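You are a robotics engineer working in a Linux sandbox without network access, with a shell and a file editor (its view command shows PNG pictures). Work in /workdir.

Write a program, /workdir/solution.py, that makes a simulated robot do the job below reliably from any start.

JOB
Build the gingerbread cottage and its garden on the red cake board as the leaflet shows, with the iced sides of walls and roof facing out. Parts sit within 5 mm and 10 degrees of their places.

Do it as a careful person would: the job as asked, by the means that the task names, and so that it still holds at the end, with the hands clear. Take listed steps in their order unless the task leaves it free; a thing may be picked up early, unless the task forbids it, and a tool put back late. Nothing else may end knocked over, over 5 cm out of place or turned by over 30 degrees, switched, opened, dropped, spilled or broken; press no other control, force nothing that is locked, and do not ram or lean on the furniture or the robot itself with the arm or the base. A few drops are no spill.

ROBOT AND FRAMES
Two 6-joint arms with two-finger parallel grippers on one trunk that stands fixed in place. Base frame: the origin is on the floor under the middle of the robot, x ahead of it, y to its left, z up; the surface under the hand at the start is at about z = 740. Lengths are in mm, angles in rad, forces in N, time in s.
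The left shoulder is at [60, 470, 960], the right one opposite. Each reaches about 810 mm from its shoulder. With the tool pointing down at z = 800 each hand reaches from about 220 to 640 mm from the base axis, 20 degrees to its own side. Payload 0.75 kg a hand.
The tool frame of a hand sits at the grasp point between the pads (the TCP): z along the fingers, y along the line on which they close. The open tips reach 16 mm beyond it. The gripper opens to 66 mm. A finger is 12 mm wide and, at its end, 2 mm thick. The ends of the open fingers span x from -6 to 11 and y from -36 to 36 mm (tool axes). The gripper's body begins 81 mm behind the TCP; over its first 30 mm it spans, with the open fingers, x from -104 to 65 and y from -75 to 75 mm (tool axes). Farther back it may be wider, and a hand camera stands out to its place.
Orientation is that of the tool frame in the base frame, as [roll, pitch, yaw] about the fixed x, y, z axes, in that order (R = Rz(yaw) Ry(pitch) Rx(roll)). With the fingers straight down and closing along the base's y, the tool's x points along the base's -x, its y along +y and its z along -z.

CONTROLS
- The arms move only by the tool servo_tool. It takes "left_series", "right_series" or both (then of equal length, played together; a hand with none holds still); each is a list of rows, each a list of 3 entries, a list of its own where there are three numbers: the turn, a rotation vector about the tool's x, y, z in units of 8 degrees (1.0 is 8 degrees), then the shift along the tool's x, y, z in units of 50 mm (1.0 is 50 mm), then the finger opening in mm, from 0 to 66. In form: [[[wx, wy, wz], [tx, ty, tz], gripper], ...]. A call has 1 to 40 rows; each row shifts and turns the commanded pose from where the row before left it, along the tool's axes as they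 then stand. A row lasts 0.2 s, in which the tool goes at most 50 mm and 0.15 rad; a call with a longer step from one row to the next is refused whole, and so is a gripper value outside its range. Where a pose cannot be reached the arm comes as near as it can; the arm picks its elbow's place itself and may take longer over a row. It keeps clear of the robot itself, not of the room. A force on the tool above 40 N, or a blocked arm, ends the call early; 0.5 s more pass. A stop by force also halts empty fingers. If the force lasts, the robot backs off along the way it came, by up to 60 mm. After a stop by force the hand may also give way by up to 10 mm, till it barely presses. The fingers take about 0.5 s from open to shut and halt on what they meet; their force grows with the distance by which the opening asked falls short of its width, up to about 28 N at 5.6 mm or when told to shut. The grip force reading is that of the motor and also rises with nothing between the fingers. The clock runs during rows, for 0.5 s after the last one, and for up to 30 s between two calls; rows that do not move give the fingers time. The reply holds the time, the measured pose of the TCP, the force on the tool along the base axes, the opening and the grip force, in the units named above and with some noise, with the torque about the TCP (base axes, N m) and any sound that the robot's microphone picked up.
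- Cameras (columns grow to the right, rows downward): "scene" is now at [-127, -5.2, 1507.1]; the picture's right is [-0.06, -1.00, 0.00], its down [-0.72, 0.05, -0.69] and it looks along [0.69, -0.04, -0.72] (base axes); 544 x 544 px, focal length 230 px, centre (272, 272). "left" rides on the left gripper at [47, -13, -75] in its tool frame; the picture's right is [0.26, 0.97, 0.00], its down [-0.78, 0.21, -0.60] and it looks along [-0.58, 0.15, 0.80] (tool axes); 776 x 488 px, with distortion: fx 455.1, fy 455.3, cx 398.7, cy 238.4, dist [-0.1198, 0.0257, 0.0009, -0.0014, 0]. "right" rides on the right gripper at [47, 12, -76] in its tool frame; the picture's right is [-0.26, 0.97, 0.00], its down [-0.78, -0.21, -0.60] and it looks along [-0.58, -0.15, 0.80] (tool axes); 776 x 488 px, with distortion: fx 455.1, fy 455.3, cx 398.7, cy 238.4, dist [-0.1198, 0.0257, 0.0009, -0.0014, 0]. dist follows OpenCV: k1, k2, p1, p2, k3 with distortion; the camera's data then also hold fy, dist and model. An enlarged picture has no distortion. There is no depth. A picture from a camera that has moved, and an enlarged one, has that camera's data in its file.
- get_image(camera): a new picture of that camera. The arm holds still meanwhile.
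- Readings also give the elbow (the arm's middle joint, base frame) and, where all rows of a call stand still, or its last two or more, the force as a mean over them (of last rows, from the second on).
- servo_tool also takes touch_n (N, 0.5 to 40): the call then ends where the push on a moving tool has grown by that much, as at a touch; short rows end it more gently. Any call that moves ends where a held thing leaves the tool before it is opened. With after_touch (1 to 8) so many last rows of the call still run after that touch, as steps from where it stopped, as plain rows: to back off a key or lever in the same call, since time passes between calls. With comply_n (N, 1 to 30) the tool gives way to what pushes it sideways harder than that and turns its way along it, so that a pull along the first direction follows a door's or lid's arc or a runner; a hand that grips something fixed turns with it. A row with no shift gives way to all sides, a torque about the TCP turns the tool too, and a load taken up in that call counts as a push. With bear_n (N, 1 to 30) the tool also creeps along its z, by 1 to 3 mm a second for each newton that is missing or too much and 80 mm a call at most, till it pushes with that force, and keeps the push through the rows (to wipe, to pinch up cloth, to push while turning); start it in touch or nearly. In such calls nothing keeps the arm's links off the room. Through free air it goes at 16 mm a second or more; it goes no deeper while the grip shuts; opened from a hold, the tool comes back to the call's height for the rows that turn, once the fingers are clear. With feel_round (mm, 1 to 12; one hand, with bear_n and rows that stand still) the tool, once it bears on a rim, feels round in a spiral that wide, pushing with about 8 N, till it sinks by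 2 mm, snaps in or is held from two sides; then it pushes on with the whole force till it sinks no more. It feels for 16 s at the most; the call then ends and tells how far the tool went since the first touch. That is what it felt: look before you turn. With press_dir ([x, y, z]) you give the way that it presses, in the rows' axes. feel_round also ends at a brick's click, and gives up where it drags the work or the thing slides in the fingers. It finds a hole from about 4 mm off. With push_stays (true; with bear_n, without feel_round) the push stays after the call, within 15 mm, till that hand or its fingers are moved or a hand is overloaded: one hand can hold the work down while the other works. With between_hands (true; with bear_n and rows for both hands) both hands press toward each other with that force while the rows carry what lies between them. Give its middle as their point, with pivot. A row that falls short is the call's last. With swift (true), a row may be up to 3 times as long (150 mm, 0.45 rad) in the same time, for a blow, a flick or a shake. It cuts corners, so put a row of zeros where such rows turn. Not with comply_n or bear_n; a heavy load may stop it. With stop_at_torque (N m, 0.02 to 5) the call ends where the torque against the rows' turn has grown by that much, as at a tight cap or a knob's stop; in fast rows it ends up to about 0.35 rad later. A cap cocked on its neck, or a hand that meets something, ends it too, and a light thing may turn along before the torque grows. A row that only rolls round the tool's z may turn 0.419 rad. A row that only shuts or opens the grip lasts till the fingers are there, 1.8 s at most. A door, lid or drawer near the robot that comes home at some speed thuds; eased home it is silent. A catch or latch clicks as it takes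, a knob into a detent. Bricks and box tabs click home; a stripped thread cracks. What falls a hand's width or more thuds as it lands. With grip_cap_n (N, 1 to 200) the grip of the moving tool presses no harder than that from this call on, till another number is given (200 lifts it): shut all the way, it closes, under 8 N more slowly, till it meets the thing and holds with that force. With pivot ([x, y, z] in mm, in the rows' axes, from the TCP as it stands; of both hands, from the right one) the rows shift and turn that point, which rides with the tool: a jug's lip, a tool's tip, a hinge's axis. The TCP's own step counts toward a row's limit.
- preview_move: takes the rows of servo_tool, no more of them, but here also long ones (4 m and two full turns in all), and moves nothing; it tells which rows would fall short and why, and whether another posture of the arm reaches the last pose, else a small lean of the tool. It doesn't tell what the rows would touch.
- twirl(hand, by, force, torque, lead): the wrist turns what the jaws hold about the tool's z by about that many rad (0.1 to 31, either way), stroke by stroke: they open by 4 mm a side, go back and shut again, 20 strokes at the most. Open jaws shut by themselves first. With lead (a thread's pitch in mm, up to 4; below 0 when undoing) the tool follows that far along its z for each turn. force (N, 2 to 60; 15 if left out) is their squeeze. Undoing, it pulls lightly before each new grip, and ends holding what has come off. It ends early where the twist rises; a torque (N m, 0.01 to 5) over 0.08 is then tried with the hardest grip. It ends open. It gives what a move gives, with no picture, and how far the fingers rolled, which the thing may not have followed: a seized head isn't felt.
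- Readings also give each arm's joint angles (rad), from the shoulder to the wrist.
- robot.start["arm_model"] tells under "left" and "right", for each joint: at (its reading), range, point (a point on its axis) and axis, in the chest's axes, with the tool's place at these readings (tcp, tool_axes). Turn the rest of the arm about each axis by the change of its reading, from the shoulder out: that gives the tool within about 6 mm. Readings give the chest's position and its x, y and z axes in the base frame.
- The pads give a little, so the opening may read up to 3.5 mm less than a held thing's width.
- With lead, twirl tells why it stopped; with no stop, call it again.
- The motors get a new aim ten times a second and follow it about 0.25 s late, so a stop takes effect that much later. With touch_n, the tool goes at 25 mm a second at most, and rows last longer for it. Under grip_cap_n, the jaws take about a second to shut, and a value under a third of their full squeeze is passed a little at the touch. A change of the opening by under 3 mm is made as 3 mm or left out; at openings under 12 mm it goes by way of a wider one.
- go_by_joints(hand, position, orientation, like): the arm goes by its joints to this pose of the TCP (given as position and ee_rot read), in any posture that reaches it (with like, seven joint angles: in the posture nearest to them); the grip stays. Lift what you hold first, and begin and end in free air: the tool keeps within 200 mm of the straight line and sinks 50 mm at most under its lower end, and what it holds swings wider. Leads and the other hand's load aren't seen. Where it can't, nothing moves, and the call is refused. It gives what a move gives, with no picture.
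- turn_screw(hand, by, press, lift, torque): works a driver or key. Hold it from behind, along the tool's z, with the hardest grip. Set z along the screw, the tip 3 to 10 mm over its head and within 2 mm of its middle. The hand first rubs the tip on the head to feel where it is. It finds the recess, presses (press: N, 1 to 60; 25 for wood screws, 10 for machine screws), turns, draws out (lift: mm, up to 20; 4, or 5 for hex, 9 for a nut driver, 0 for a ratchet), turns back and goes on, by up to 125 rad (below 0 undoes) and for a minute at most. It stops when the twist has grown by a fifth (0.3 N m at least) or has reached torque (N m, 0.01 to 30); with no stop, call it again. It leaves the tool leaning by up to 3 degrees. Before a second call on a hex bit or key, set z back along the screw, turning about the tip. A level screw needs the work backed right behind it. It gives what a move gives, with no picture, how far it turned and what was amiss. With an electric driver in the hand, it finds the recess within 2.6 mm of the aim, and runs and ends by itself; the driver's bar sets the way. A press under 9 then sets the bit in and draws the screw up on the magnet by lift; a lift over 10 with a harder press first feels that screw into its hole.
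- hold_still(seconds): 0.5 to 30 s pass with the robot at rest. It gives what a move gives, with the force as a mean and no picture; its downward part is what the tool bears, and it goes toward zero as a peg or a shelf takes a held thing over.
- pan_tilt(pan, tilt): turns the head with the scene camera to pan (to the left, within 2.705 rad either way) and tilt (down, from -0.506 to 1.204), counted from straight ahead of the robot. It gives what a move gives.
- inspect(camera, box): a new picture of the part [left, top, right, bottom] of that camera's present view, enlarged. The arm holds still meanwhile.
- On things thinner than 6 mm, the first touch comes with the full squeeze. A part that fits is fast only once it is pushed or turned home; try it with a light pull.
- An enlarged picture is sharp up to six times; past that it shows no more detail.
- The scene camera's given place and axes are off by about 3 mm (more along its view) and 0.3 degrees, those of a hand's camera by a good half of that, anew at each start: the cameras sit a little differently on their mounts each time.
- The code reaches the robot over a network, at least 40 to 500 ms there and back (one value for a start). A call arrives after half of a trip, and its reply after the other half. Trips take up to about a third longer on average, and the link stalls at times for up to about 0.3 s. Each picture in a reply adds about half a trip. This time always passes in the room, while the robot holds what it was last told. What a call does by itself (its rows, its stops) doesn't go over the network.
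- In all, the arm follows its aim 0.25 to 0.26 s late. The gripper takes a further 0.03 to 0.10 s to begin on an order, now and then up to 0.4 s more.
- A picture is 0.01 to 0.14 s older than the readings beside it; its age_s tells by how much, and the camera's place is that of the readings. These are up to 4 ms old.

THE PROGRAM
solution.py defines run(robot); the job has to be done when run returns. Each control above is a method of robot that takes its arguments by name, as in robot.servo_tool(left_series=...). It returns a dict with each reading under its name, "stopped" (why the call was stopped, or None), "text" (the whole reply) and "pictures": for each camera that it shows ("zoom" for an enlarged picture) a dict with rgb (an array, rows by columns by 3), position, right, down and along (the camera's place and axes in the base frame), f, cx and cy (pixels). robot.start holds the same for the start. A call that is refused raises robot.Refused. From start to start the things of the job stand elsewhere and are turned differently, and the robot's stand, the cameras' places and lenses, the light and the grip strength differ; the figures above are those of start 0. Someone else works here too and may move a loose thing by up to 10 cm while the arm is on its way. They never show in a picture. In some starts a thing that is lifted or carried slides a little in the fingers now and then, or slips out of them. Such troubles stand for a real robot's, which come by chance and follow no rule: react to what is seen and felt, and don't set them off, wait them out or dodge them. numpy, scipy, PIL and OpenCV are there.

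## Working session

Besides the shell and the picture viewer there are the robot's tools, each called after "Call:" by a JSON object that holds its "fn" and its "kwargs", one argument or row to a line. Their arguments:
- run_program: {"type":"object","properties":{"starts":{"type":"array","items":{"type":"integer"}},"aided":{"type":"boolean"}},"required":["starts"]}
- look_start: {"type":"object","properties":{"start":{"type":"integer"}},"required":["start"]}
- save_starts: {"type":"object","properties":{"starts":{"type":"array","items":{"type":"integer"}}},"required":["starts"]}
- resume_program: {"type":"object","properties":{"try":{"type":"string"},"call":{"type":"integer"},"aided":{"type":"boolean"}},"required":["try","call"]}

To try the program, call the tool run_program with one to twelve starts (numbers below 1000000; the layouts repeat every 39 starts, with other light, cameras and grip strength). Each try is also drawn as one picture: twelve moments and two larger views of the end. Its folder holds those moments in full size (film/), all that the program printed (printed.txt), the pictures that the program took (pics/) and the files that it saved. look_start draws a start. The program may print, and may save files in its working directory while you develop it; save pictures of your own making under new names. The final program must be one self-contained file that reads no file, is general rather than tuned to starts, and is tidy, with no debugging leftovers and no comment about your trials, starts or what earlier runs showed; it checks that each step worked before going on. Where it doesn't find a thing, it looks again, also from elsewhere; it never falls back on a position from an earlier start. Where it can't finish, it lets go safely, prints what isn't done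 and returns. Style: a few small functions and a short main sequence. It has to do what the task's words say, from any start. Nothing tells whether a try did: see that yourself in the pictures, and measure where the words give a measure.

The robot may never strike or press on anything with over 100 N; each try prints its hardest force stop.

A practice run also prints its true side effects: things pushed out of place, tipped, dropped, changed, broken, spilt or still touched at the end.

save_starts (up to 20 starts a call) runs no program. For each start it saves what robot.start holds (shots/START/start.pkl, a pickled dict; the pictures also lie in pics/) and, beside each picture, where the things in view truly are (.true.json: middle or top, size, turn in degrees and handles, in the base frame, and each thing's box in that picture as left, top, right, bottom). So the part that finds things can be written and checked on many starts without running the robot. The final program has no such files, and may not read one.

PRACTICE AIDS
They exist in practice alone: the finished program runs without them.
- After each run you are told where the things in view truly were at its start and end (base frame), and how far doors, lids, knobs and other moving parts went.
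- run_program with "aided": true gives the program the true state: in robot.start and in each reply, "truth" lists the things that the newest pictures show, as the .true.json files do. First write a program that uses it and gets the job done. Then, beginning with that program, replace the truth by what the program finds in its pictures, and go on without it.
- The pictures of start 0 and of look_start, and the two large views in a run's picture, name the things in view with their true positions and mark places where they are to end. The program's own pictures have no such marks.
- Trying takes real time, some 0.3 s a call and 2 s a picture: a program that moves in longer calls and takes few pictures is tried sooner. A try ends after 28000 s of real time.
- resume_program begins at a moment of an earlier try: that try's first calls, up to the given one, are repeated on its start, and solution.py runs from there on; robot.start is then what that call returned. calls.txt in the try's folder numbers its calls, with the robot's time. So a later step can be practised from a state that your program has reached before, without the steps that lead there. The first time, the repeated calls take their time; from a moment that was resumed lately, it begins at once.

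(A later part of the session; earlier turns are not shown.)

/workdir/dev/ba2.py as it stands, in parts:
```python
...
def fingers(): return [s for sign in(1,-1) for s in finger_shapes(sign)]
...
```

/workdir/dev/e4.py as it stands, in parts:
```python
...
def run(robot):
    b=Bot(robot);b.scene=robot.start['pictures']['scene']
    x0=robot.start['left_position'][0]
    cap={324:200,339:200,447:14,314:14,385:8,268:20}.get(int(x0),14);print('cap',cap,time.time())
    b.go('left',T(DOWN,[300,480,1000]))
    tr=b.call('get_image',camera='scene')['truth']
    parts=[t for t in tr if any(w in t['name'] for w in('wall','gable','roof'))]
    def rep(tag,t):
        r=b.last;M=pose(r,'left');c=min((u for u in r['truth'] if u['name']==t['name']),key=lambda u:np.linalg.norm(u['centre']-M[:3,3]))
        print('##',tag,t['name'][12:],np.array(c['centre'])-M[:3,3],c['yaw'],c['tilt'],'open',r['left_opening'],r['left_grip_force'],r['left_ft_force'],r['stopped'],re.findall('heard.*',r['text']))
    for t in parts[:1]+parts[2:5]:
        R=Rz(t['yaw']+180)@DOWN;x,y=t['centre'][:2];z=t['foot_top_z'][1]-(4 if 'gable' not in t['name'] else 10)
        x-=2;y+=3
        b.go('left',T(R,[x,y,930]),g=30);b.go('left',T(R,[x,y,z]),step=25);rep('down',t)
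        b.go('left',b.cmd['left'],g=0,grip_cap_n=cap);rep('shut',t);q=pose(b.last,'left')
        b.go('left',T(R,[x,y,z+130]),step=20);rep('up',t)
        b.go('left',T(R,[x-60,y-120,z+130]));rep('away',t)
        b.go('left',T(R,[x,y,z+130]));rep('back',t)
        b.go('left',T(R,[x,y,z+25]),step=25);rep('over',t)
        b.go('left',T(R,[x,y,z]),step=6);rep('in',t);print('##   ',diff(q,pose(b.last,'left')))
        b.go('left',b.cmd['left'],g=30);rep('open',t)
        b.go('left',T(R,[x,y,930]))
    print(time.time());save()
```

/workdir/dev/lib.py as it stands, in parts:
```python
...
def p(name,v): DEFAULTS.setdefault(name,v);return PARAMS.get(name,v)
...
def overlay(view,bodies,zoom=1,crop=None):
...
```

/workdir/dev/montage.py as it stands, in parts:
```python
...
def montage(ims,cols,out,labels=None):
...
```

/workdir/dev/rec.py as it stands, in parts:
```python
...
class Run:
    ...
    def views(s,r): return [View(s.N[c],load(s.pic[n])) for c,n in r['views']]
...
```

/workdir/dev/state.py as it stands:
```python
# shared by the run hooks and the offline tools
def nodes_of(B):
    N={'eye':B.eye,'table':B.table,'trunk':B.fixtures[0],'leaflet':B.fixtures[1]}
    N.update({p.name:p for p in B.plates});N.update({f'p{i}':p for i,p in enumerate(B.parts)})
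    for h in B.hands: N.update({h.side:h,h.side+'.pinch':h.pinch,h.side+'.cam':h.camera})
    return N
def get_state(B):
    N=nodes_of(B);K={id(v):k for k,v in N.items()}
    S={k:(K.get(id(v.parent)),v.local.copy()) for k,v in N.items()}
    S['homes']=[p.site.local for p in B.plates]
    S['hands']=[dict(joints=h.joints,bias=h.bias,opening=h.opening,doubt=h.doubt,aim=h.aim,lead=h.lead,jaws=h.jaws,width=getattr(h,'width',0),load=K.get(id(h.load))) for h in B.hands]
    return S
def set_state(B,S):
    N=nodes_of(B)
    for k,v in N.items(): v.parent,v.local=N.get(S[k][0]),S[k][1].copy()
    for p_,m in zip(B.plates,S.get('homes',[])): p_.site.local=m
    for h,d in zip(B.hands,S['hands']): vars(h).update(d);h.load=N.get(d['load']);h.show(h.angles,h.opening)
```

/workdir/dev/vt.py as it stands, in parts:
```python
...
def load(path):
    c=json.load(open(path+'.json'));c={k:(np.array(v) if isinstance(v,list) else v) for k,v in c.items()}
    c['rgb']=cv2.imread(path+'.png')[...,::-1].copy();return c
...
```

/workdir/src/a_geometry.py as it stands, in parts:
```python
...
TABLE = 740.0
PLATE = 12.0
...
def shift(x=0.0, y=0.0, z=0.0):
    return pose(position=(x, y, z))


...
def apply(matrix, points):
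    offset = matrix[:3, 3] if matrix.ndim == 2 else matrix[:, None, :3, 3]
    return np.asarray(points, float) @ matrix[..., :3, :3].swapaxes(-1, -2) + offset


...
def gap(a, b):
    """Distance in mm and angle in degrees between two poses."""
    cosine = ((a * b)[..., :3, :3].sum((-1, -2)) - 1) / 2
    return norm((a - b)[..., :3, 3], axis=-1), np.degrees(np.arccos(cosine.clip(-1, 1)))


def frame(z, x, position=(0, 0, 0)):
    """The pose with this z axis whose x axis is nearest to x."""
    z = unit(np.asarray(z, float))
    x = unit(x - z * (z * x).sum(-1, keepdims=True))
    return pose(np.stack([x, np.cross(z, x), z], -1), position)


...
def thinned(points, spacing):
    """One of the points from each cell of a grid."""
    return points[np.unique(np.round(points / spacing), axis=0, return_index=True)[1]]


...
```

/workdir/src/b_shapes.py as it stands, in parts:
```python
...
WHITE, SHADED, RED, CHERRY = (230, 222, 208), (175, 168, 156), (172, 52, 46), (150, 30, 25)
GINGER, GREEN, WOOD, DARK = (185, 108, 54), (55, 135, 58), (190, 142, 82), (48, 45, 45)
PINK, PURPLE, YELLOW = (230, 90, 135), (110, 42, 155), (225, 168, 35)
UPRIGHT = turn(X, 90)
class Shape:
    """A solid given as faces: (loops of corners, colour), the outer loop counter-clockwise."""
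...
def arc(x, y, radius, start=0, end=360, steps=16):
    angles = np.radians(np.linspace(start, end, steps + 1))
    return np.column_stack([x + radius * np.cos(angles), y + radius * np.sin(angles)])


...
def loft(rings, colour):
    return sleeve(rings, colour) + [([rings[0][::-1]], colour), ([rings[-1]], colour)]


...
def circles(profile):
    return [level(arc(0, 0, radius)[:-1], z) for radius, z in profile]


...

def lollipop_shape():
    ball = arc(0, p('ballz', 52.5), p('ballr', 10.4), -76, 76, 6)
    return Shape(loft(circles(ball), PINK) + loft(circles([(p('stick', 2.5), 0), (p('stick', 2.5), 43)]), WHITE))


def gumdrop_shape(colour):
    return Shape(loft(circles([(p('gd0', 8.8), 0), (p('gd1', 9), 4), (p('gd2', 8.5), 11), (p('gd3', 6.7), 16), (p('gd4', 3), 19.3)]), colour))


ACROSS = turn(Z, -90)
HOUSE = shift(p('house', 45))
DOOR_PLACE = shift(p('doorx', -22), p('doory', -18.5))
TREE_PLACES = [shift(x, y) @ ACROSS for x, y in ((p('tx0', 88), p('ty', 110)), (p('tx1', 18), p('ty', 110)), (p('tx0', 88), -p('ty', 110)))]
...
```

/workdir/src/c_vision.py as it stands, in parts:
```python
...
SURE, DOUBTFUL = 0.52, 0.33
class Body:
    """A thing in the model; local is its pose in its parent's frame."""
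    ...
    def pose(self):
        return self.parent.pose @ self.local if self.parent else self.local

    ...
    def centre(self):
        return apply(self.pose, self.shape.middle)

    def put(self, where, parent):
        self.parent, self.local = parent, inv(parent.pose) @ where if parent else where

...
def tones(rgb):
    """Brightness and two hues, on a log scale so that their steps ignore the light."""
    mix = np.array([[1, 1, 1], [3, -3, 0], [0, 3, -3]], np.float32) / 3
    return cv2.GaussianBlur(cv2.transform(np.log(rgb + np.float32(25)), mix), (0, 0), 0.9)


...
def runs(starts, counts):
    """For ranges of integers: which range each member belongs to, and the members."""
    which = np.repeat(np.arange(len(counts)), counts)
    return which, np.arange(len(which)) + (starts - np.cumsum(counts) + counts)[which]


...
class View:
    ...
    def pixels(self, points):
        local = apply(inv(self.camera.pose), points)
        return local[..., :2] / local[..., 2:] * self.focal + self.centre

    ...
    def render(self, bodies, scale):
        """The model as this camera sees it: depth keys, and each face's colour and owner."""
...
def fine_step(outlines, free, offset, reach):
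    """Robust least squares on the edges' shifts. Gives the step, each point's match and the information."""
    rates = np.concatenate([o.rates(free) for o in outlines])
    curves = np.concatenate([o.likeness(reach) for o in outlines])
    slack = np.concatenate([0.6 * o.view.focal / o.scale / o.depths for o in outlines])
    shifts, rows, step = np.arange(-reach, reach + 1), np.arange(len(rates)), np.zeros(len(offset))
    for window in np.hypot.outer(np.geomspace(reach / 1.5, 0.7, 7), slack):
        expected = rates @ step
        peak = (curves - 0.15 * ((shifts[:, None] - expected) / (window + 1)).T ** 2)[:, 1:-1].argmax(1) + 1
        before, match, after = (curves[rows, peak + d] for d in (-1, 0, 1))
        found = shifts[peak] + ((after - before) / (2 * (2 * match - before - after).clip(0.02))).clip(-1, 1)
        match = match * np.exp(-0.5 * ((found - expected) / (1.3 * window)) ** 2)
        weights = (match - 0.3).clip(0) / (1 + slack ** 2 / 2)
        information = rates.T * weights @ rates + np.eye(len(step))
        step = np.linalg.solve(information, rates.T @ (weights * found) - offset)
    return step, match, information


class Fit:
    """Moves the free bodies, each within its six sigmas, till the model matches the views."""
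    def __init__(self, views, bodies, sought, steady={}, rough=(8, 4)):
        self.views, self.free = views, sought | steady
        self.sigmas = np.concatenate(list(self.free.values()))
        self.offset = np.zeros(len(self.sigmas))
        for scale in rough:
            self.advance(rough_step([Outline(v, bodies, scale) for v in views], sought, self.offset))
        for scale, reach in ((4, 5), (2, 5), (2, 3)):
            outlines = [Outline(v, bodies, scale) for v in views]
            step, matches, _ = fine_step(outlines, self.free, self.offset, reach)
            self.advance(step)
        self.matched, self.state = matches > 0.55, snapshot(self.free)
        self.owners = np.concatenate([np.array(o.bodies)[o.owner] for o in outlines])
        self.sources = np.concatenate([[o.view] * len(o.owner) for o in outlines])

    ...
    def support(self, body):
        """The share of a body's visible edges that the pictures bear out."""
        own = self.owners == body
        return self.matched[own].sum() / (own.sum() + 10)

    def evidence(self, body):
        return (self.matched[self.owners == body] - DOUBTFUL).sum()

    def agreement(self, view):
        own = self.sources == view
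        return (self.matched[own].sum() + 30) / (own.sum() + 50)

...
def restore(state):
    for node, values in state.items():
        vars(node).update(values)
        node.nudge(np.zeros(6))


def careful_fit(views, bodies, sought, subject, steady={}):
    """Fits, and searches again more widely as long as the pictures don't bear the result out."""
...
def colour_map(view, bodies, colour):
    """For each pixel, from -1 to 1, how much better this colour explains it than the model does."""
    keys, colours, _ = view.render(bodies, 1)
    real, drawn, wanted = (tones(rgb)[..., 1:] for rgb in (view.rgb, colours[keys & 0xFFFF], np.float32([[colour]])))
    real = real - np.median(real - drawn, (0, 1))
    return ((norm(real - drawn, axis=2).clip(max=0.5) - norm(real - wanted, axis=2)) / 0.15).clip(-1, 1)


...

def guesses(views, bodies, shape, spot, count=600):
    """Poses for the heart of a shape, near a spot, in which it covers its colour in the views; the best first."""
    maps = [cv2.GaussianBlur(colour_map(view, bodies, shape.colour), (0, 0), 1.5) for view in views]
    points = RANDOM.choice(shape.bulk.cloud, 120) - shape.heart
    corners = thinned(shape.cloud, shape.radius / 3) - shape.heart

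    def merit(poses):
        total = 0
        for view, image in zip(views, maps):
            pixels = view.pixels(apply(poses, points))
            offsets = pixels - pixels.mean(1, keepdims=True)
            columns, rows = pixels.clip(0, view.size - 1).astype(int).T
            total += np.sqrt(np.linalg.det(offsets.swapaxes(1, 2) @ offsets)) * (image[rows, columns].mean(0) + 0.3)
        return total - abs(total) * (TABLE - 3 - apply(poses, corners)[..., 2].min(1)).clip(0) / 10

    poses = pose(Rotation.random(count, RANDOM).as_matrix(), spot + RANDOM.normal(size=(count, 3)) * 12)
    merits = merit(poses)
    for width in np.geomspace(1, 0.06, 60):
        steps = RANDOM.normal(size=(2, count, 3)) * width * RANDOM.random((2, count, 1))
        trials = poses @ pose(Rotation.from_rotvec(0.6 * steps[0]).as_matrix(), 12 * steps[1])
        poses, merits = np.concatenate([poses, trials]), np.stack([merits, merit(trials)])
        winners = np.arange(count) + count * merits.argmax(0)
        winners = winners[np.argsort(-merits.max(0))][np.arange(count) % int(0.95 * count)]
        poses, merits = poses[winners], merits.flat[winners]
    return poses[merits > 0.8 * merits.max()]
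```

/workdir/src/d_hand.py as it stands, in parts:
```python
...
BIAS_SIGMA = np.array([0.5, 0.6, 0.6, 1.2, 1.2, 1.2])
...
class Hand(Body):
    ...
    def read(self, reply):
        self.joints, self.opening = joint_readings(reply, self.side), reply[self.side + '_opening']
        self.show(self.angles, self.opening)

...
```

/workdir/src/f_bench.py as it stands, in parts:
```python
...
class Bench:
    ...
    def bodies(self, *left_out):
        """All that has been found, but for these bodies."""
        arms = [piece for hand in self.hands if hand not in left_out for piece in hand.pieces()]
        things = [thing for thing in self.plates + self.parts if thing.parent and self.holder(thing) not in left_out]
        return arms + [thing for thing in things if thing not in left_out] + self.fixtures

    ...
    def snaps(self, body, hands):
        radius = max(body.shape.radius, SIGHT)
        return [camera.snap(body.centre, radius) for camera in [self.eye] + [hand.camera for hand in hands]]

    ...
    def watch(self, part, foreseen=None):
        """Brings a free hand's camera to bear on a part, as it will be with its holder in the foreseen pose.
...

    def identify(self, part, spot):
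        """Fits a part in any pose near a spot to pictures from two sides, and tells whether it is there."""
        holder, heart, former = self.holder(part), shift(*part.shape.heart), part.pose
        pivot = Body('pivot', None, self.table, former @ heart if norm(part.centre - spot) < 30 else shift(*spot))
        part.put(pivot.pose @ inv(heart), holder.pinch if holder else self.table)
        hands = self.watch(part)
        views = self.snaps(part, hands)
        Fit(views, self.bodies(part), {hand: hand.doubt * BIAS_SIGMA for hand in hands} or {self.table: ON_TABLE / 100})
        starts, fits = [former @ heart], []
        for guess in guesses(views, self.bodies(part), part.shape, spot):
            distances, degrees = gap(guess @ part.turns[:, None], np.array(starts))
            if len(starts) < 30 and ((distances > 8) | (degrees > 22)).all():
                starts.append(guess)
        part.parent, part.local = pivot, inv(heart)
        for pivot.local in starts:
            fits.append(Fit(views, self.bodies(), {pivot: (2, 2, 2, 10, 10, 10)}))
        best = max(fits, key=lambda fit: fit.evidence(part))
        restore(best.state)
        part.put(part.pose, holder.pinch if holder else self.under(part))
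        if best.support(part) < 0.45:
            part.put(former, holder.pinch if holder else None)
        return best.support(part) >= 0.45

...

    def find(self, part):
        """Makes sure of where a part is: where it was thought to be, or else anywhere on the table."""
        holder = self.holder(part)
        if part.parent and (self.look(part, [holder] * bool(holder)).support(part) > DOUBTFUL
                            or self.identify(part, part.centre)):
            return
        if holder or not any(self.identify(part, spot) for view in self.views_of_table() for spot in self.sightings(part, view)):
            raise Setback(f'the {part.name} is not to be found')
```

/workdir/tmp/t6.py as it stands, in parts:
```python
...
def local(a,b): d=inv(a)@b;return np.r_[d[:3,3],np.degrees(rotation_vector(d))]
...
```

View /workdir/tmp/a.png

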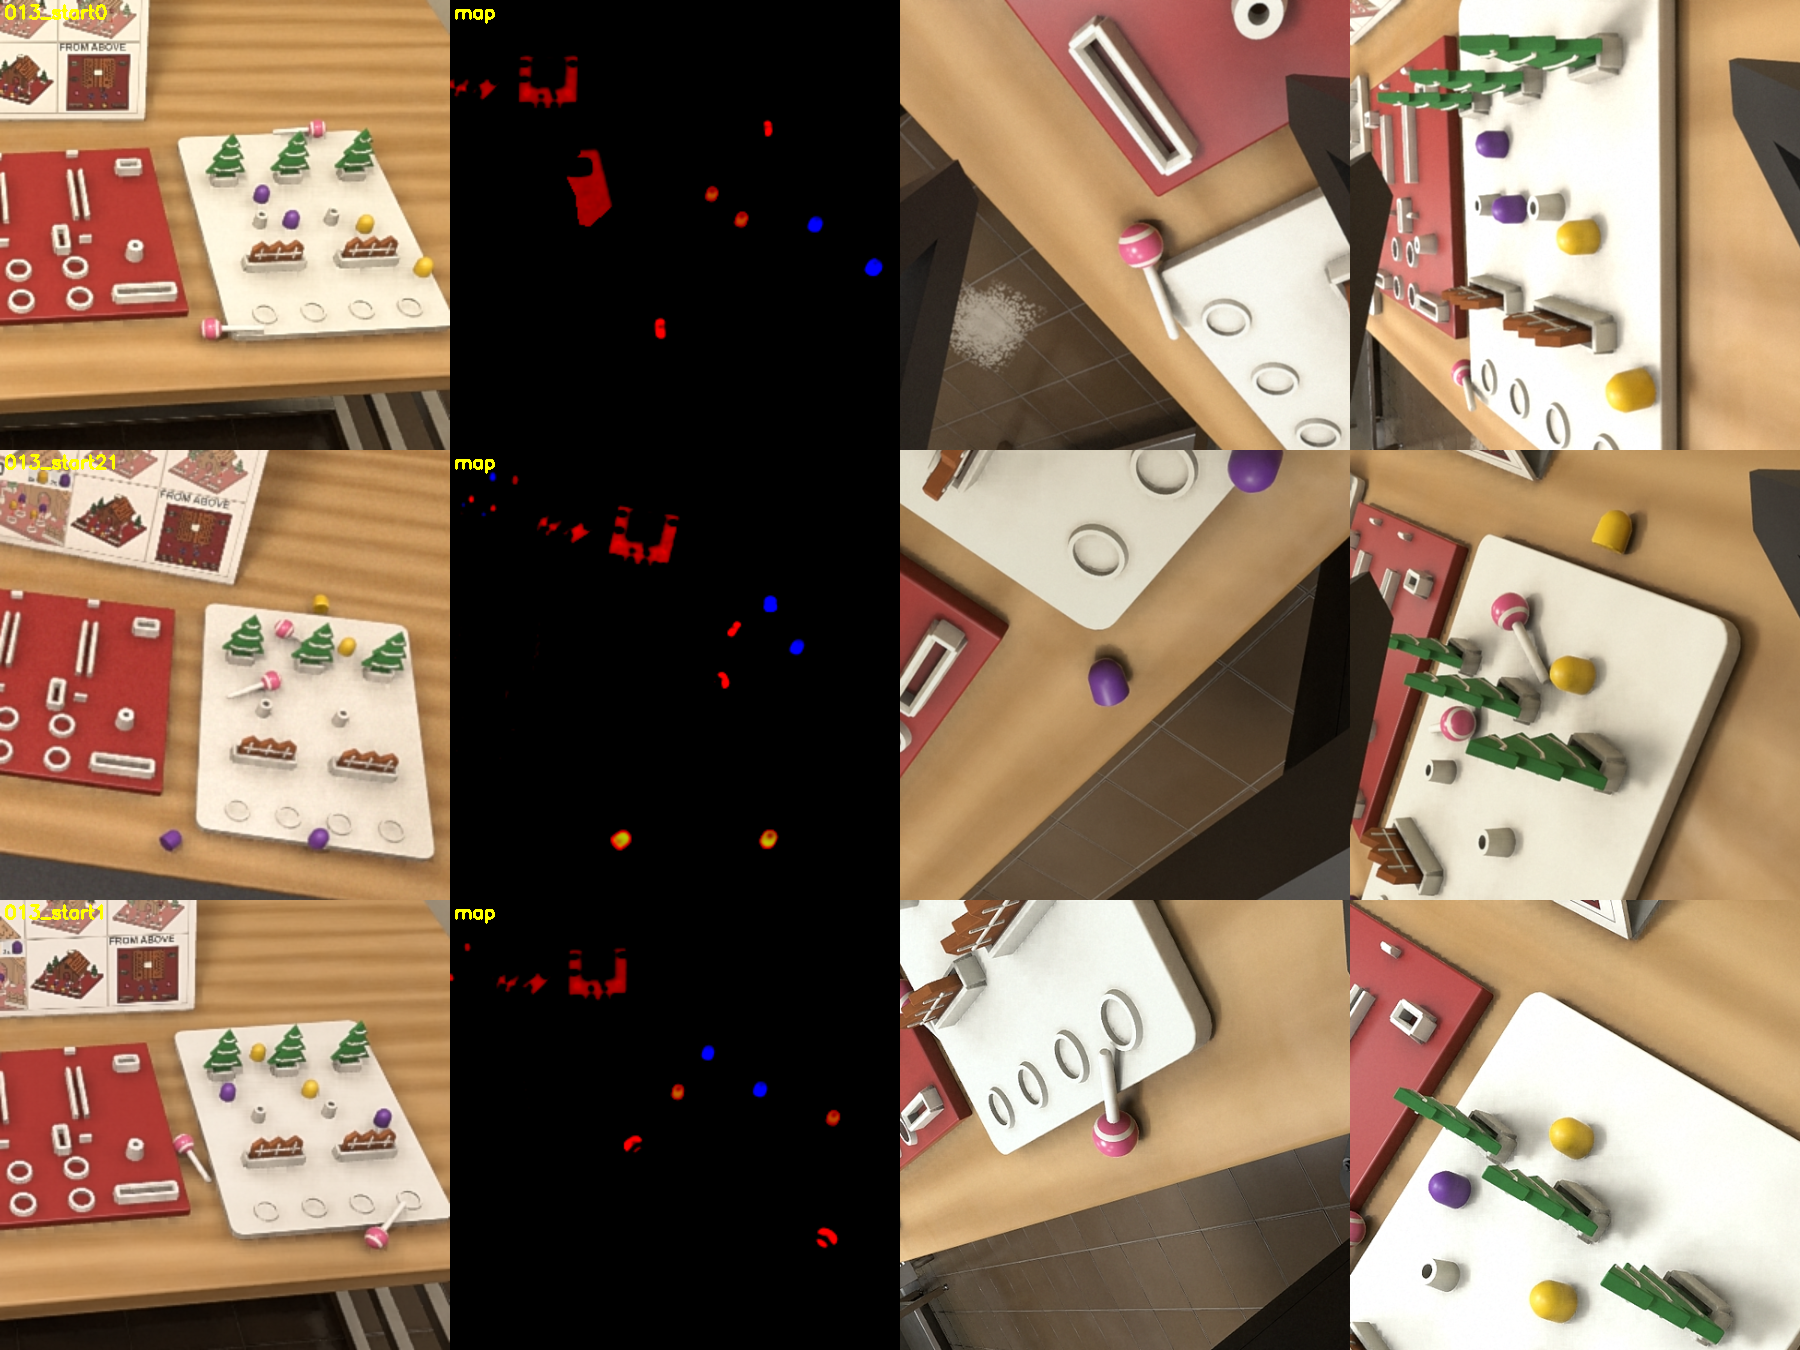

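```bash
cd /workdir && cat > tmp/m4.py <<'E'
import sys;sys.path.insert(0,'/workdir/dev')
from rec import *
import collections
H=collections.defaultdict(list);ims=[]
for n in (0,1,3,9,10,11,14,21,22,25,29,34):
    R=Run(f'013_start{n}/');F=[f for f in R.fits if f.get('what')=='identify']
    for r in F[-3:]:
        set_state(R.B,r['pre'])
        for v in R.views(r):
            keys,col,own=v.render(R.B.bodies(),1);real=tones(v.rgb)[...,1:];dr=tones(col[keys&0xFFFF])[...,1:];cast=np.median(real-dr,(0,1));real=real-cast
            a,b=real[...,0],real[...,1];c=col[keys&0xFFFF];o=own[keys&0xFFFF];names=np.array([x.name for x in R.B.bodies()]+['none'])[o]
            er=lambda m,k=5:cv2.erode(np.uint8(m),np.ones((k,k)))>0
            for name,m in dict(purple=er(b<-.45),yellow=er(b>.8),pink=er((a>.4)&(b<-.12)&(b>-.4),5),fence=er((names=='fence')&(c[...,2]<70)),board=er((names=='board')&(c[...,1]<70)),tree=er((names=='tree')&(c[...,2]<70)),wood=er((names=='none')&(v.rgb[...,0]>130)),tray=er(names=='tray')).items():
                if m.sum()>30: H[name,v.camera.name].append(np.r_[np.median(real[m],0),np.median(v.rgb[m],0),cast])
np.set_printoptions(precision=2)
for k in sorted(H): A=np.array(H[k]);print(k,len(A),np.median(A,0),'sd',A[:,[0,1,5,6]].std(0))
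for n_,c in dict(WHITE=WHITE,RED=RED,CHERRY=CHERRY,GINGER=GINGER,GREEN=GREEN,WOOD=WOOD,PINK=PINK,PURPLE=PURPLE,YELLOW=YELLOW).items(): print(n_,tones(np.float32([[c]]))[0,0,1:])
for run,i in (('013_start0',0),('013_start1',0),('013_start21',-3),('013_start0',-1),('013_start1',-1),('013_start22',3)):
    R=Run(run+'/');r=[f for f in R.fits if f.get('what')=='identify'][i];v=R.views(r)[-1];ims.append(cv2.resize(v.rgb[164:324,308:468,::-1],(480,480),interpolation=cv2.INTER_CUBIC))
montage(ims,3,'/workdir/tmp/a.png',['']*6)
E
python tmp/m4.py
```

```text
Traceback (most recent call last):
  File "/workdir/tmp/m4.py", line 6, in <module>
    R=Run(f'013_start{n}/');F=[f for f in R.fits if f.get('what')=='identify']
  File "/workdir/dev/rec.py", line 14, in __init__
    s.dir=folder(run);s.start=pickle.load(open(s.dir+'/start.pkl','rb'));s.B=Bench(s);s.N=nodes_of(s.B);s.recs=records(run);s.fits=[r for r in s.recs if r['kind']=='fit']
                                          ~~~~^^^^^^^^^^^^^^^^^^^^^^^^^
NotADirectoryError: [Errno 20] Not a directory: '/workdir/runs/013_start0/calls.txt/start.pkl'
```

View /workdir/tmp/a.png

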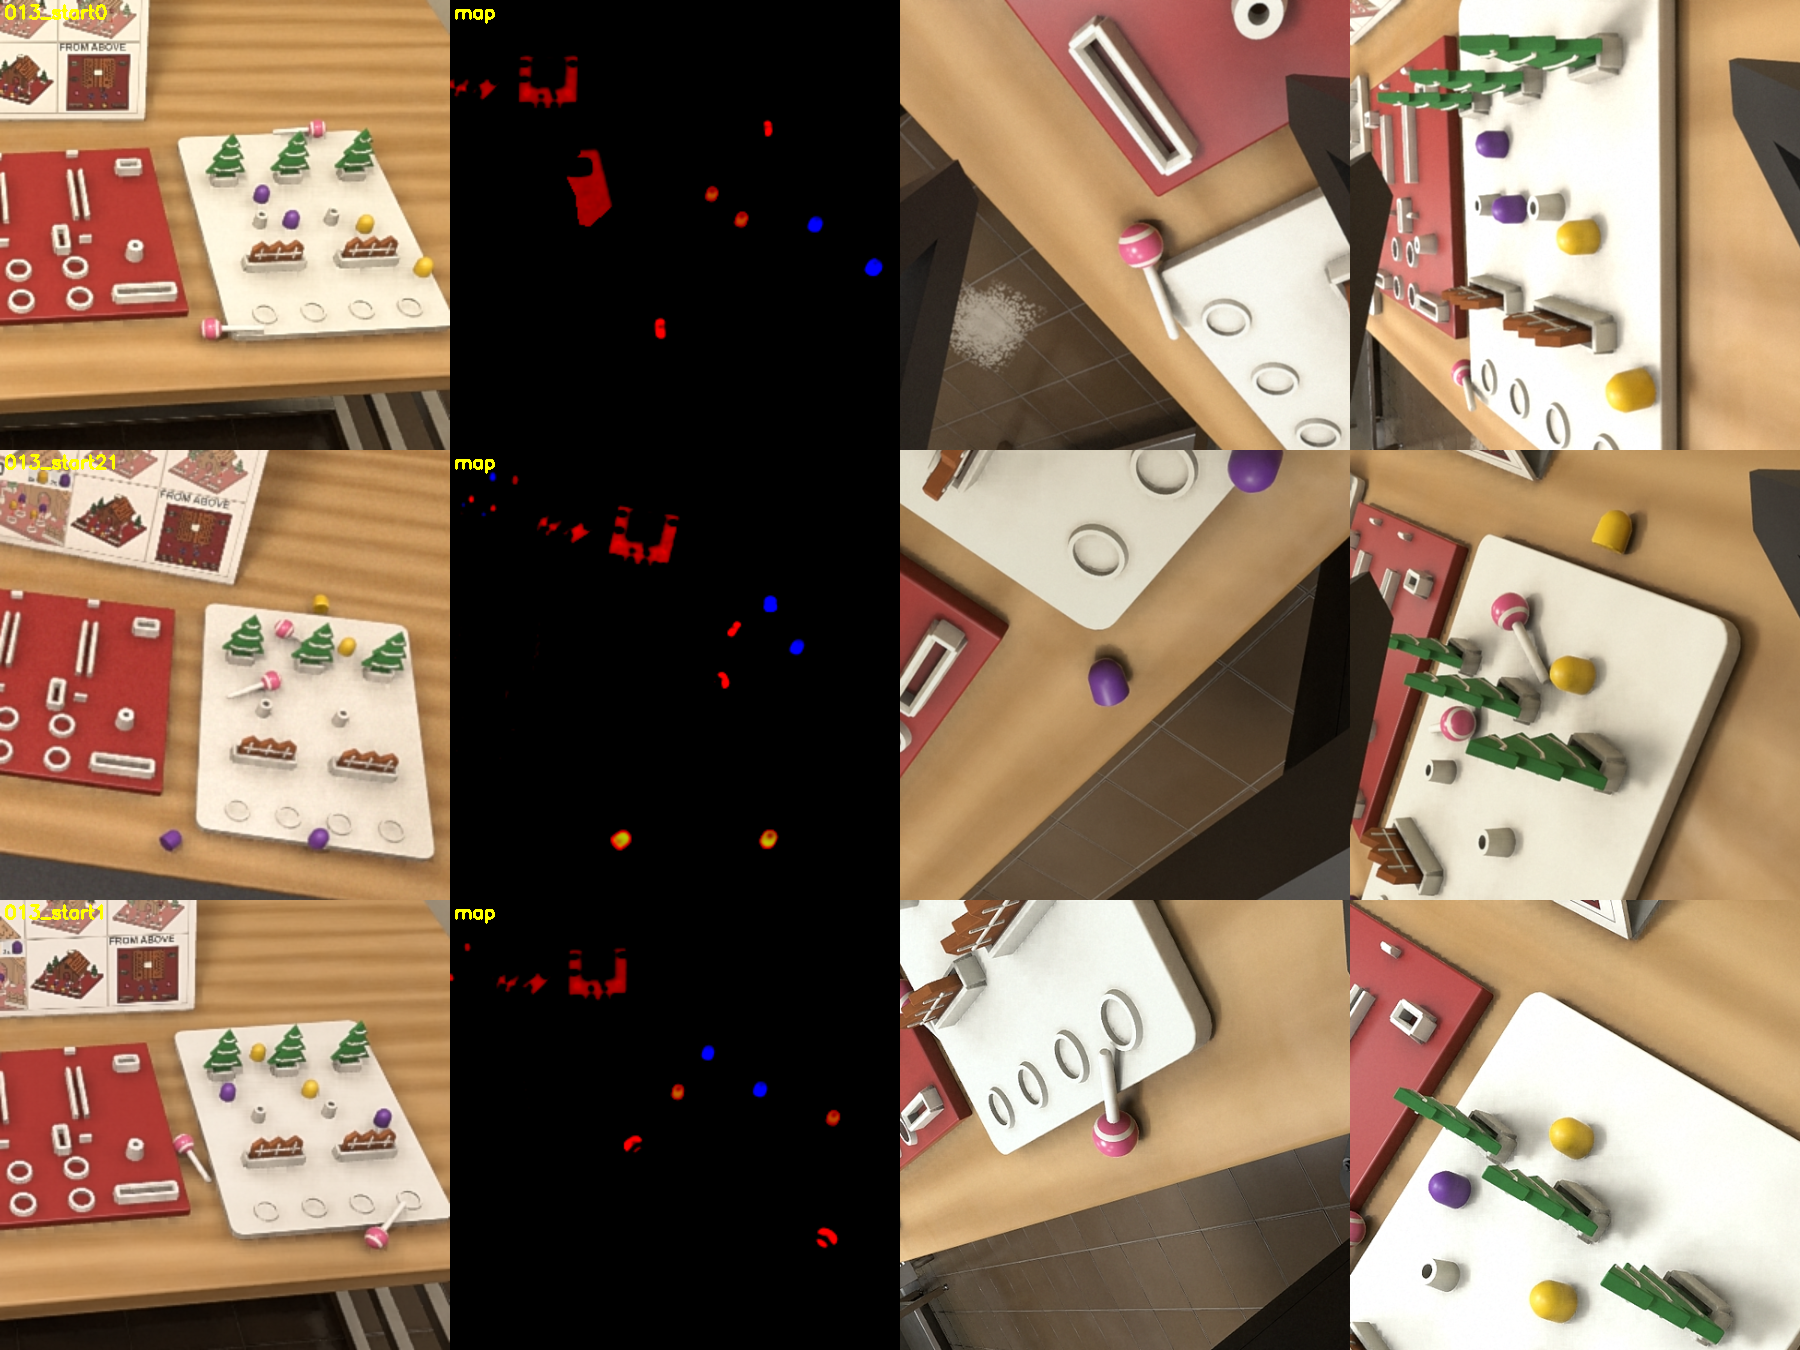

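```bash
cd /workdir && sed -i "s#f'013_start{n}/'#f'013_start{n}'#; s#Run(run+'/')#Run(run)#; s#(480,480)#(320,320)#" tmp/m4.py && python tmp/m4.py
```

```text
('board', 'right') 32 [  0.59   0.07 176.    90.    81.5   -0.01  -0.  ] sd [0.11 0.06 0.03 0.05]
('board', 'scene') 8 [  0.87   0.08 172.    59.    52.5   -0.01   0.01] sd [0.02 0.03 0.02 0.03]
('fence', 'right') 25 [  0.39   0.35 125.    81.    47.    -0.02  -0.01] sd [0.15 0.13 0.03 0.05]
('fence', 'scene') 26 [  0.44   0.4  131.5   74.5   40.     0.01   0.  ] sd [0.01 0.03 0.01 0.03]
('pink', 'right') 23 [  0.69  -0.21 204.    91.   122.    -0.01  -0.01] sd [0.06 0.03 0.02 0.04]
('pink', 'scene') 24 [  0.69  -0.22 236.5  105.   138.5    0.01  -0.01] sd [0.05 0.03 0.02 0.03]
('purple', 'right') 27 [  0.41  -0.56 105.5   58.   128.    -0.01  -0.01] sd [0.03 0.03 0.03 0.04]
('purple', 'scene') 25 [  0.41  -0.58 117.    68.   141.     0.01   0.  ] sd [0.03 0.03 0.01 0.03]
('tray', 'right') 36 [  0.04   0.07 233.   225.   208.    -0.01  -0.01] sd [0.01 0.04 0.03 0.05]
('tray', 'scene') 36 [  0.04   0.09 242.   229.   208.5    0.01  -0.01] sd [0.01 0.03 0.01 0.03]
('tree', 'right') 24 [ -0.37   0.48  58.5  103.    54.    -0.01  -0.01] sd [0.17 0.14 0.03 0.04]
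('tree', 'scene') 25 [ -0.5    0.53  59.   113.    55.     0.01  -0.01] sd [0.02 0.03 0.01 0.03]
('wood', 'right') 36 [  0.22   0.33 183.5  145.    99.    -0.01  -0.01] sd [0.01 0.04 0.03 0.05]
('wood', 'scene') 36 [  0.23   0.39 188.5  142.    90.     0.01  -0.01] sd [0.01 0.03 0.01 0.03]
('yellow', 'right') 30 [  0.22   1.07 177.   137.5   35.    -0.01  -0.  ] sd [0.02 0.05 0.03 0.05]
('yellow', 'scene') 27 [  0.21   1.05 216.   170.    42.     0.01  -0.01] sd [0.01 0.07 0.01 0.02]
WHITE [0.03 0.06]
RED [0.94 0.08]
CHERRY [1.16 0.1 ]
GINGER [0.46 0.52]
GREEN [-0.69  0.66]
WOOD [0.25 0.45]
PINK [ 0.8  -0.33]
PURPLE [ 0.7  -0.99]
YELLOW [0.26 1.17]
```

View /workdir/tmp/a.png

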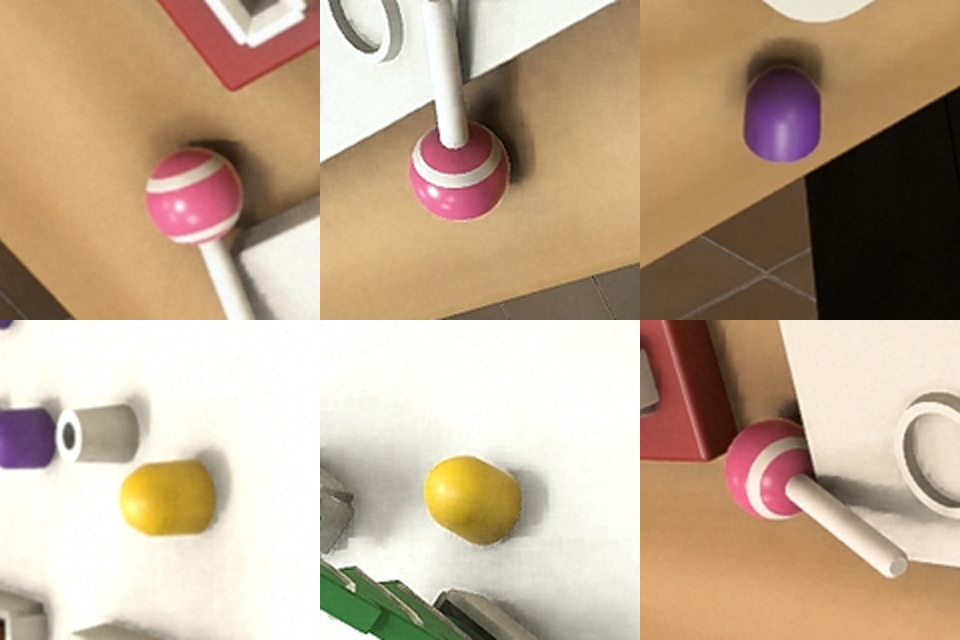

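```bash
cd /workdir && python - <<'E'
import json
for t in json.load(open('shots/21/pics/000_scene.true.json'))['things']:
    if 'gum' in t['name'] or 'lol' in t['name'] or 'chim' in t['name']: print(t['name'],t['size'],t['foot_top_z'])
def sub(path,a,b):
    s=open(path).read();assert s.count(a)==1,(path,a,s.count(a));open(path,'w').write(s.replace(a,b))
S='src/b_shapes.py'
sub(S,"PINK, PURPLE, YELLOW = (230, 90, 135), (110, 42, 155), (225, 168, 35)","PINK, PURPLE, YELLOW = (230, 102, 133), (117, 68, 141), (216, 170, 42)")
sub(S,"(190, 142, 82)","(188, 142, 90)")
s=open(S).read();a=s.index('def lollipop_shape');b=s.index('ACROSS =')
s=s[:a]+'''def lollipop_shape():
    heights = np.array([-10.2, -9, -p('b2', 7.4), -p('b1', 5), -1.8, 1.8, p('b1', 5), p('b2', 7.4), 9, 10.2]) / 10.4
    rings = circles(np.column_stack([np.sqrt(1 - heights ** 2), heights]) * p('ballr', 10.4) + (0, p('ballz', 52.5)))
    ball = [(loops, WHITE if k // 16 in (2, 6) else PINK) for k, (loops, _) in enumerate(loft(rings, PINK))]
    return Shape(ball + loft(circles([(p('stick', 2.5), 0), (p('stick', 2.5), 43)]), WHITE))


def gumdrop_shape(colour):
    return Shape(loft(circles([(p('gr0', 9), 0), *arc(0, p('gz', 11), p('gr', 9), 0, 80, 4)]), colour))


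'''+s[b:]
open(S,'w').write(s)
V='src/c_vision.py'
sub(V,'''    real, drawn, wanted = (tones(rgb)[..., 1:] for rgb in (view.rgb, colours[keys & 0xFFFF], np.float32([[colour]])))
    real = real - np.median(real - drawn, (0, 1))
    return ((norm(real - drawn, axis=2).clip(max=0.5) - norm(real - wanted, axis=2)) / 0.15).clip(-1, 1)
''','''    real, drawn = tones(view.rgb)[..., 1:], tones(colours[keys & 0xFFFF])[..., 1:]
    real = real - np.median(real - drawn, (0, 1))
    rivals = [rival for rival in (WHITE, WOOD, PINK, PURPLE, YELLOW, RED) if rival != colour and (rival, colour) != (RED, CHERRY)]
    own, *others = [norm(real - tones(np.float32([[rgb]]))[..., 1:], axis=2) for rgb in [colour] + rivals]
    return ((np.min([*others, norm(real - drawn, axis=2)], 0) - own) / 0.15).clip(-1, 1)
''')
sub(V,"def guesses(views, bodies, shape, spot, count=600):","def guesses(views, bodies, shape, spot, sunk, count=600):")
sub(V,"    corners = thinned(shape.cloud, shape.radius / 3) - shape.heart\n","")
sub(V,"abs(total) * (TABLE - 3 - apply(poses, corners)[..., 2].min(1)).clip(0) / 10","abs(total) * sunk(poses)")
sub(V,'''    def evidence(self, body):
        return (self.matched[self.owners == body] - DOUBTFUL).sum()
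''','''    def evidence(self, body):
        return (self.matches[self.owners == body] - 0.5).sum()
''')
sub(V,"step, matches, _ = fine_step(","step, self.matches = fine_step(")
sub(V,"= matches > 0.55","= self.matches > 0.55")
sub(V,"    return step, match, information","    return step, match")
sub(V,"Gives the step, each point's match and the information.","Gives the step and each point's match.")
F='src/f_bench.py'
s=open(F).read();a=s.index('    def identify');b=s.index('    def find(self')
s=s[:a]+'''    def lies_on(self, plate, points):
        return (abs(apply(inv(plate.pose), points)[..., :2]) < plate.shape.edges.max((0, 1))[:2] - 3).all(-1)

    def recognise(self, part, views, spot, former):
        """Gives a part the pose near a spot that suits the views best, and tells its support."""
        heart, pivot = shift(*part.shape.heart), Body('pivot')
        corners = thinned(part.shape.cloud, part.shape.radius / 4) - part.shape.heart

        def sunk(poses):
            points = apply(poses, corners)
            floor = TABLE + PLATE * np.any([self.lies_on(plate, points) for plate in self.plates], 0)
            return ((floor - points[..., 2]).max(-1) - 1.5).clip(0) / 10

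        found, starts, fits = guesses(views, self.bodies(part), part.shape, spot, sunk), [former @ heart], []
        for guess in [*found[:1], *frame(Z, found[:1, :3, 0], found[0, :3, 3])[:, None][0], *found]:
            distances, degrees = gap(guess @ part.turns[:, None], np.array(starts))
            if len(starts) < 30 and ((distances > 8) | (degrees > 22)).all():
                starts.append(guess)
        part.parent, part.local = pivot, inv(heart)
        for pivot.local in starts:
            fit = Fit(views, self.bodies(), {pivot: (2, 2, 2, 10, 10, 10)})
            fits.append((fit.evidence(part) * (1 - sunk(pivot.local)).clip(0) * (1 + 0.15 * (pivot.local[2, 2] > 0.98)), fit))
        best = max(fits, key=lambda pair: pair[0])[1]
        restore(best.state)
        return best.support(part)

    def identify(self, part, spot):
        """Looks at a spot from two sides, and tells whether the part is there."""
        holder, former = self.holder(part), part.pose
        if norm(part.centre - spot) > 30:
            part.put(shift(*spot - part.shape.middle), self.table)
        hands = self.watch(part)
        views = self.snaps(part, hands)
        if hands:
            careful_fit(views, self.bodies(part), {hand: hand.doubt * BIAS_SIGMA for hand in hands}, hands[0].fingers[0])
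        if self.recognise(part, views, spot, former) < 0.45:
            part.put(former, holder and holder.pinch)
            return False
        bases = [plate for plate in self.plates if self.lies_on(plate, apply(part.pose, part.shape.heart))]
        part.put(part.pose, holder.pinch if holder else (bases + [self.table])[0])
        return True

'''+s[b:]
s=s.replace("[*found[:1], *frame(Z, found[:1, :3, 0], found[0, :3, 3])[:, None][0], *found]","[frame(Z, found[0, :3, 0], found[0, :3, 3]), *found]")
open(F,'w').write(s)
E
cat > dev/idt.py <<'E'
# idt.py runs... : replays the recognitions offline
from rec import *
ims=[];labs=[];want=os.environ.get('W','')
for run in sys.argv[1:]:
    R=Run(run);B=R.B;seen=[]
    for r in [f for f in R.fits if f.get('what')=='identify']:
        set_state(B,r['pre']);V=R.views(r);part=R.N[r['subject']]
        if run[:3]=='013' and part is not B.parts[7]:
            for p_ in B.parts[11:13]+B.parts[15:]: p_.parent=None
            m=[colour_map(V[0],B.bodies(),c)[242:302,242:302].clip(0).sum() for c in (PINK,PURPLE,YELLOW)]
            if max(m)<200 or any(norm(s-r['spot'])<15 for s in seen): continue
            seen.append(r['spot']);part=B.parts[(11,15,17)[np.argmax(m)]]
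        if want not in part.name: continue
        hands=[v.camera.parent for v in V[1:]];t=time.time()
        f=Fit(V,B.bodies(part),{h:h.doubt*BIAS_SIGMA for h in hands})
        part.parent=B.table;sup=B.recognise(part,V,r['spot'],r['former'][1])
        c=min(r['truth'],key=lambda t:norm(np.array(t['centre'])-part.centre));e=part.centre-c['centre'];tilt=np.degrees(np.arccos(part.pose[2,2]))
        if not os.environ.get('Q'): print(run[9:],r['n'],part.name[:6],f'sup {sup:.2f} agr {f.agreement(V[-1]):.2f} z {part.centre[2]:.0f} tilt {tilt:.0f}',f"{e} {c['tilt']}" if norm(e)<25 else '',f'{time.time()-t:.0f}s')
        for v in V:
            u=np.round(v.pixels(part.centre)).astype(int).clip(80,v.size-80);h=80 if part.shape.radius<40 else 240;u=u.clip(h,v.size-h)
            ims.append(cv2.resize(overlay(v,B.bodies())[u[1]-h:u[1]+h,u[0]-h:u[0]+h],(160,160) if h==80 else (320,320)));labs.append(f'{run[9:]} {r["n"]} t{tilt:.0f}')
montage(ims,1600//ims[0].shape[0],'/workdir/tmp/'+os.environ.get('O','a')+'.png',labs)
E
(W=gum python dev/idt.py 013_start{0,1,9,10,21,25,29,34} > tmp/o1 2>&1 & W=l O=b python dev/idt.py 013_start{99,} 2>/dev/null; W=lolli O=b python dev/idt.py 013_start{0,1,3,9,10,11,14,21,22,25,29,34} > tmp/o2 2>&1; wait); cat tmp/o1 tmp/o2
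```

```text
gingerbread chimney [32.0, 26.0, 38.0] [752.0, 790.0]
lollipop [22.0, 21.0, 63.0] [740.0, 779.0]
lollipop [22.0, 21.0, 63.0] [740.0, 779.0]
gumdrop [18.0, 18.0, 20.0] [736.0, 762.0]
0 17 purple sup 0.91 agr 0.70 z 762 tilt 5  2s
0 23 purple sup 0.95 agr 0.63 z 762 tilt 2  2s
0 26 yellow sup 0.96 agr 0.78 z 762 tilt 1  2s
0 29 yellow sup 0.95 agr 0.77 z 762 tilt 4  2s
1 22 purple sup 0.96 agr 0.74 z 762 tilt 3 [ 7.5 -1.3  0. ] 0 2s
1 33 purple sup 0.96 agr 0.77 z 762 tilt 6  2s
1 37 yellow sup 0.92 agr 0.76 z 762 tilt 7  2s
1 40 yellow sup 0.96 agr 0.75 z 762 tilt 4  2s
9 17 purple sup 0.95 agr 0.78 z 762 tilt 3 [-0.9  0.9  0.2] 0 2s
9 27 yellow sup 0.89 agr 0.72 z 762 tilt 5  2s
9 31 yellow sup 0.96 agr 0.70 z 762 tilt 4  2s
10 14 purple sup 0.96 agr 0.79 z 761 tilt 4 [ 8.   4.4 -0.6] 0 2s
10 17 purple sup 0.96 agr 0.67 z 762 tilt 7  2s
10 27 yellow sup 0.96 agr 0.68 z 762 tilt 6  2s
10 30 yellow sup 0.93 agr 0.74 z 750 tilt 6  2s
21 14 purple sup 0.86 agr 0.82 z 751 tilt 17 [-4.1  2.3  2. ] 92 2s
21 17 purple sup 0.90 agr 0.69 z 762 tilt 7  2s
21 33 yellow sup 0.66 agr 0.61 z 749 tilt 20  2s
21 36 yellow sup 0.89 agr 0.66 z 763 tilt 5  2s
25 14 purple sup 0.70 agr 0.79 z 749 tilt 42 [ 1.4 -7.5 -0.2] 92 2s
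25 20 purple sup 0.96 agr 0.71 z 763 tilt 2  2s
25 35 yellow sup 0.96 agr 0.72 z 762 tilt 1  2s
25 39 yellow sup 0.94 agr 0.71 z 762 tilt 2  2s
29 14 purple sup 0.68 agr 0.77 z 754 tilt 15 [ 5.6 -6.7  4. ] 153 2s
29 21 purple sup 0.96 agr 0.71 z 762 tilt 5  2s
29 36 yellow sup 0.95 agr 0.76 z 751 tilt 2  2s
29 40 yellow sup 0.95 agr 0.73 z 763 tilt 0  2s
34 14 purple sup 0.73 agr 0.81 z 748 tilt 29 [-2.7  2.8 -1.3] 92 2s
34 22 purple sup 0.95 agr 0.80 z 762 tilt 3 [-3.9  3.  -0.1] 0 2s
34 39 yellow sup 0.96 agr 0.72 z 762 tilt 2  2s
34 42 yellow sup 0.96 agr 0.72 z 762 tilt 4  2s
0 14 lollip sup 0.00 agr 0.72 z 31 tilt 0  2s
0 20 lollip sup 0.00 agr 0.74 z 31 tilt 0  2s
1 14 lollip sup 0.00 agr 0.79 z 31 tilt 0  2s
1 18 lollip sup 0.83 agr 0.75 z 748 tilt 81 [ 7.3 -1.4  0.1] 81 2s
3 14 lollip sup 0.00 agr 0.68 z 31 tilt 0  2s
3 20 lollip sup 0.70 agr 0.82 z 768 tilt 101  2s
9 14 lollip sup 0.00 agr 0.75 z 31 tilt 0  2s
9 20 lollip sup 0.88 agr 0.77 z 770 tilt 2 [-1.1  1.  -0.5] 0 2s
10 20 lollip sup 0.00 agr 0.87 z 31 tilt 0  2s
11 14 lollip sup 0.00 agr 0.76 z 31 tilt 0  2s
14 23 lollip sup 0.78 agr 0.89 z 772 tilt 111  2s
21 20 lollip sup 0.66 agr 0.70 z 765 tilt 94  2s
22 14 lollip sup 0.06 agr 0.61 z 32 tilt 3  2s
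22 20 lollip sup 0.80 agr 0.66 z 759 tilt 112 [-0.9 -1.9  0.2] 114 1s
25 17 lollip sup 0.00 agr 0.78 z 31 tilt 0  2s
25 31 lollip sup 0.78 agr 0.71 z 760 tilt 80 [ 1.8 -3.7  1.3] 81 2s
29 17 lollip sup 0.62 agr 0.81 z 763 tilt 91 [-1.9 21.2 -7.4] 0 2s
34 18 lollip sup 0.00 agr 0.77 z 31 tilt 0  2s
34 31 lollip sup 0.00 agr 0.78 z 31 tilt 0  1s
```

```bash
cd /workdir && cat > tmp/m5.py <<'E'
import sys;sys.path.insert(0,'/workdir/dev')
from rec import *
import builtins
ims=[];labs=[]
for run,n,k in (('013_start0',14,11),('013_start9',14,11),('013_start25',17,11),('013_start21',14,15),('013_start25',14,15)):
    R=Run(run);B=R.B;r=[f for f in R.fits if f.get('what')=='identify' and f['n']==n][0];set_state(B,r['pre']);V=R.views(r);part=B.parts[k]
    for p_ in B.parts[11:13]+B.parts[15:]: p_.parent=None
    hands=[v.camera.parent for v in V[1:]];Fit(V,B.bodies(part),{h:h.doubt*BIAS_SIGMA for h in hands})
    g=guesses(V,B.bodies(part),part.shape,r['spot'],lambda p:0*p[...,0,0])
    print(run,r['spot'],len(g),g[0,:3,3],'axis spread',g[:,:3,2].std(0),g[0,:3,2])
    part.put(g[0]@shift(*-part.shape.heart),B.table)
    for v in V:
        u=np.round(v.pixels(g[0,:3,3])).astype(int).clip(80,v.size-80);sl=np.s_[u[1]-80:u[1]+80,u[0]-80:u[0]+80]
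        m=colour_map(v,B.bodies(part),part.shape.colour)
        ims+=[overlay(v,B.bodies())[sl],np.uint8(127+127*np.dstack([m]*3))[sl]];labs+=[run[9:],'']
montage(ims,8,'/workdir/tmp/a.png',labs)
E
python tmp/m5.py
```

```text
013_start0 [ 433.3 -237.6  760. ] 600 [ 440.3 -241.3  751.1] axis spread [0. 0. 0.] [-0.1 -1.   0.3]
013_start9 [ 419.6 -149.9  760. ] 600 [ 416.4 -149.7  764.3] axis spread [0. 0. 0.] [ 1.   0.2 -0.2]
013_start25 [ 386.4 -323.3  760. ] 600 [ 384.6 -321.6  762.9] axis spread [0. 0. 0.] [-0.3 -0.3  0.9]
013_start21 [250.2 -83.7 760. ] 600 [256.4 -85.  747.1] axis spread [0. 0. 0.] [-0.4  0.2  0.9]
013_start25 [ 490.7 -299.3  760. ] 600 [ 498.4 -302.8  753.4] axis spread [0. 0. 0.] [ 0.1 -0.4 -0.9]
```

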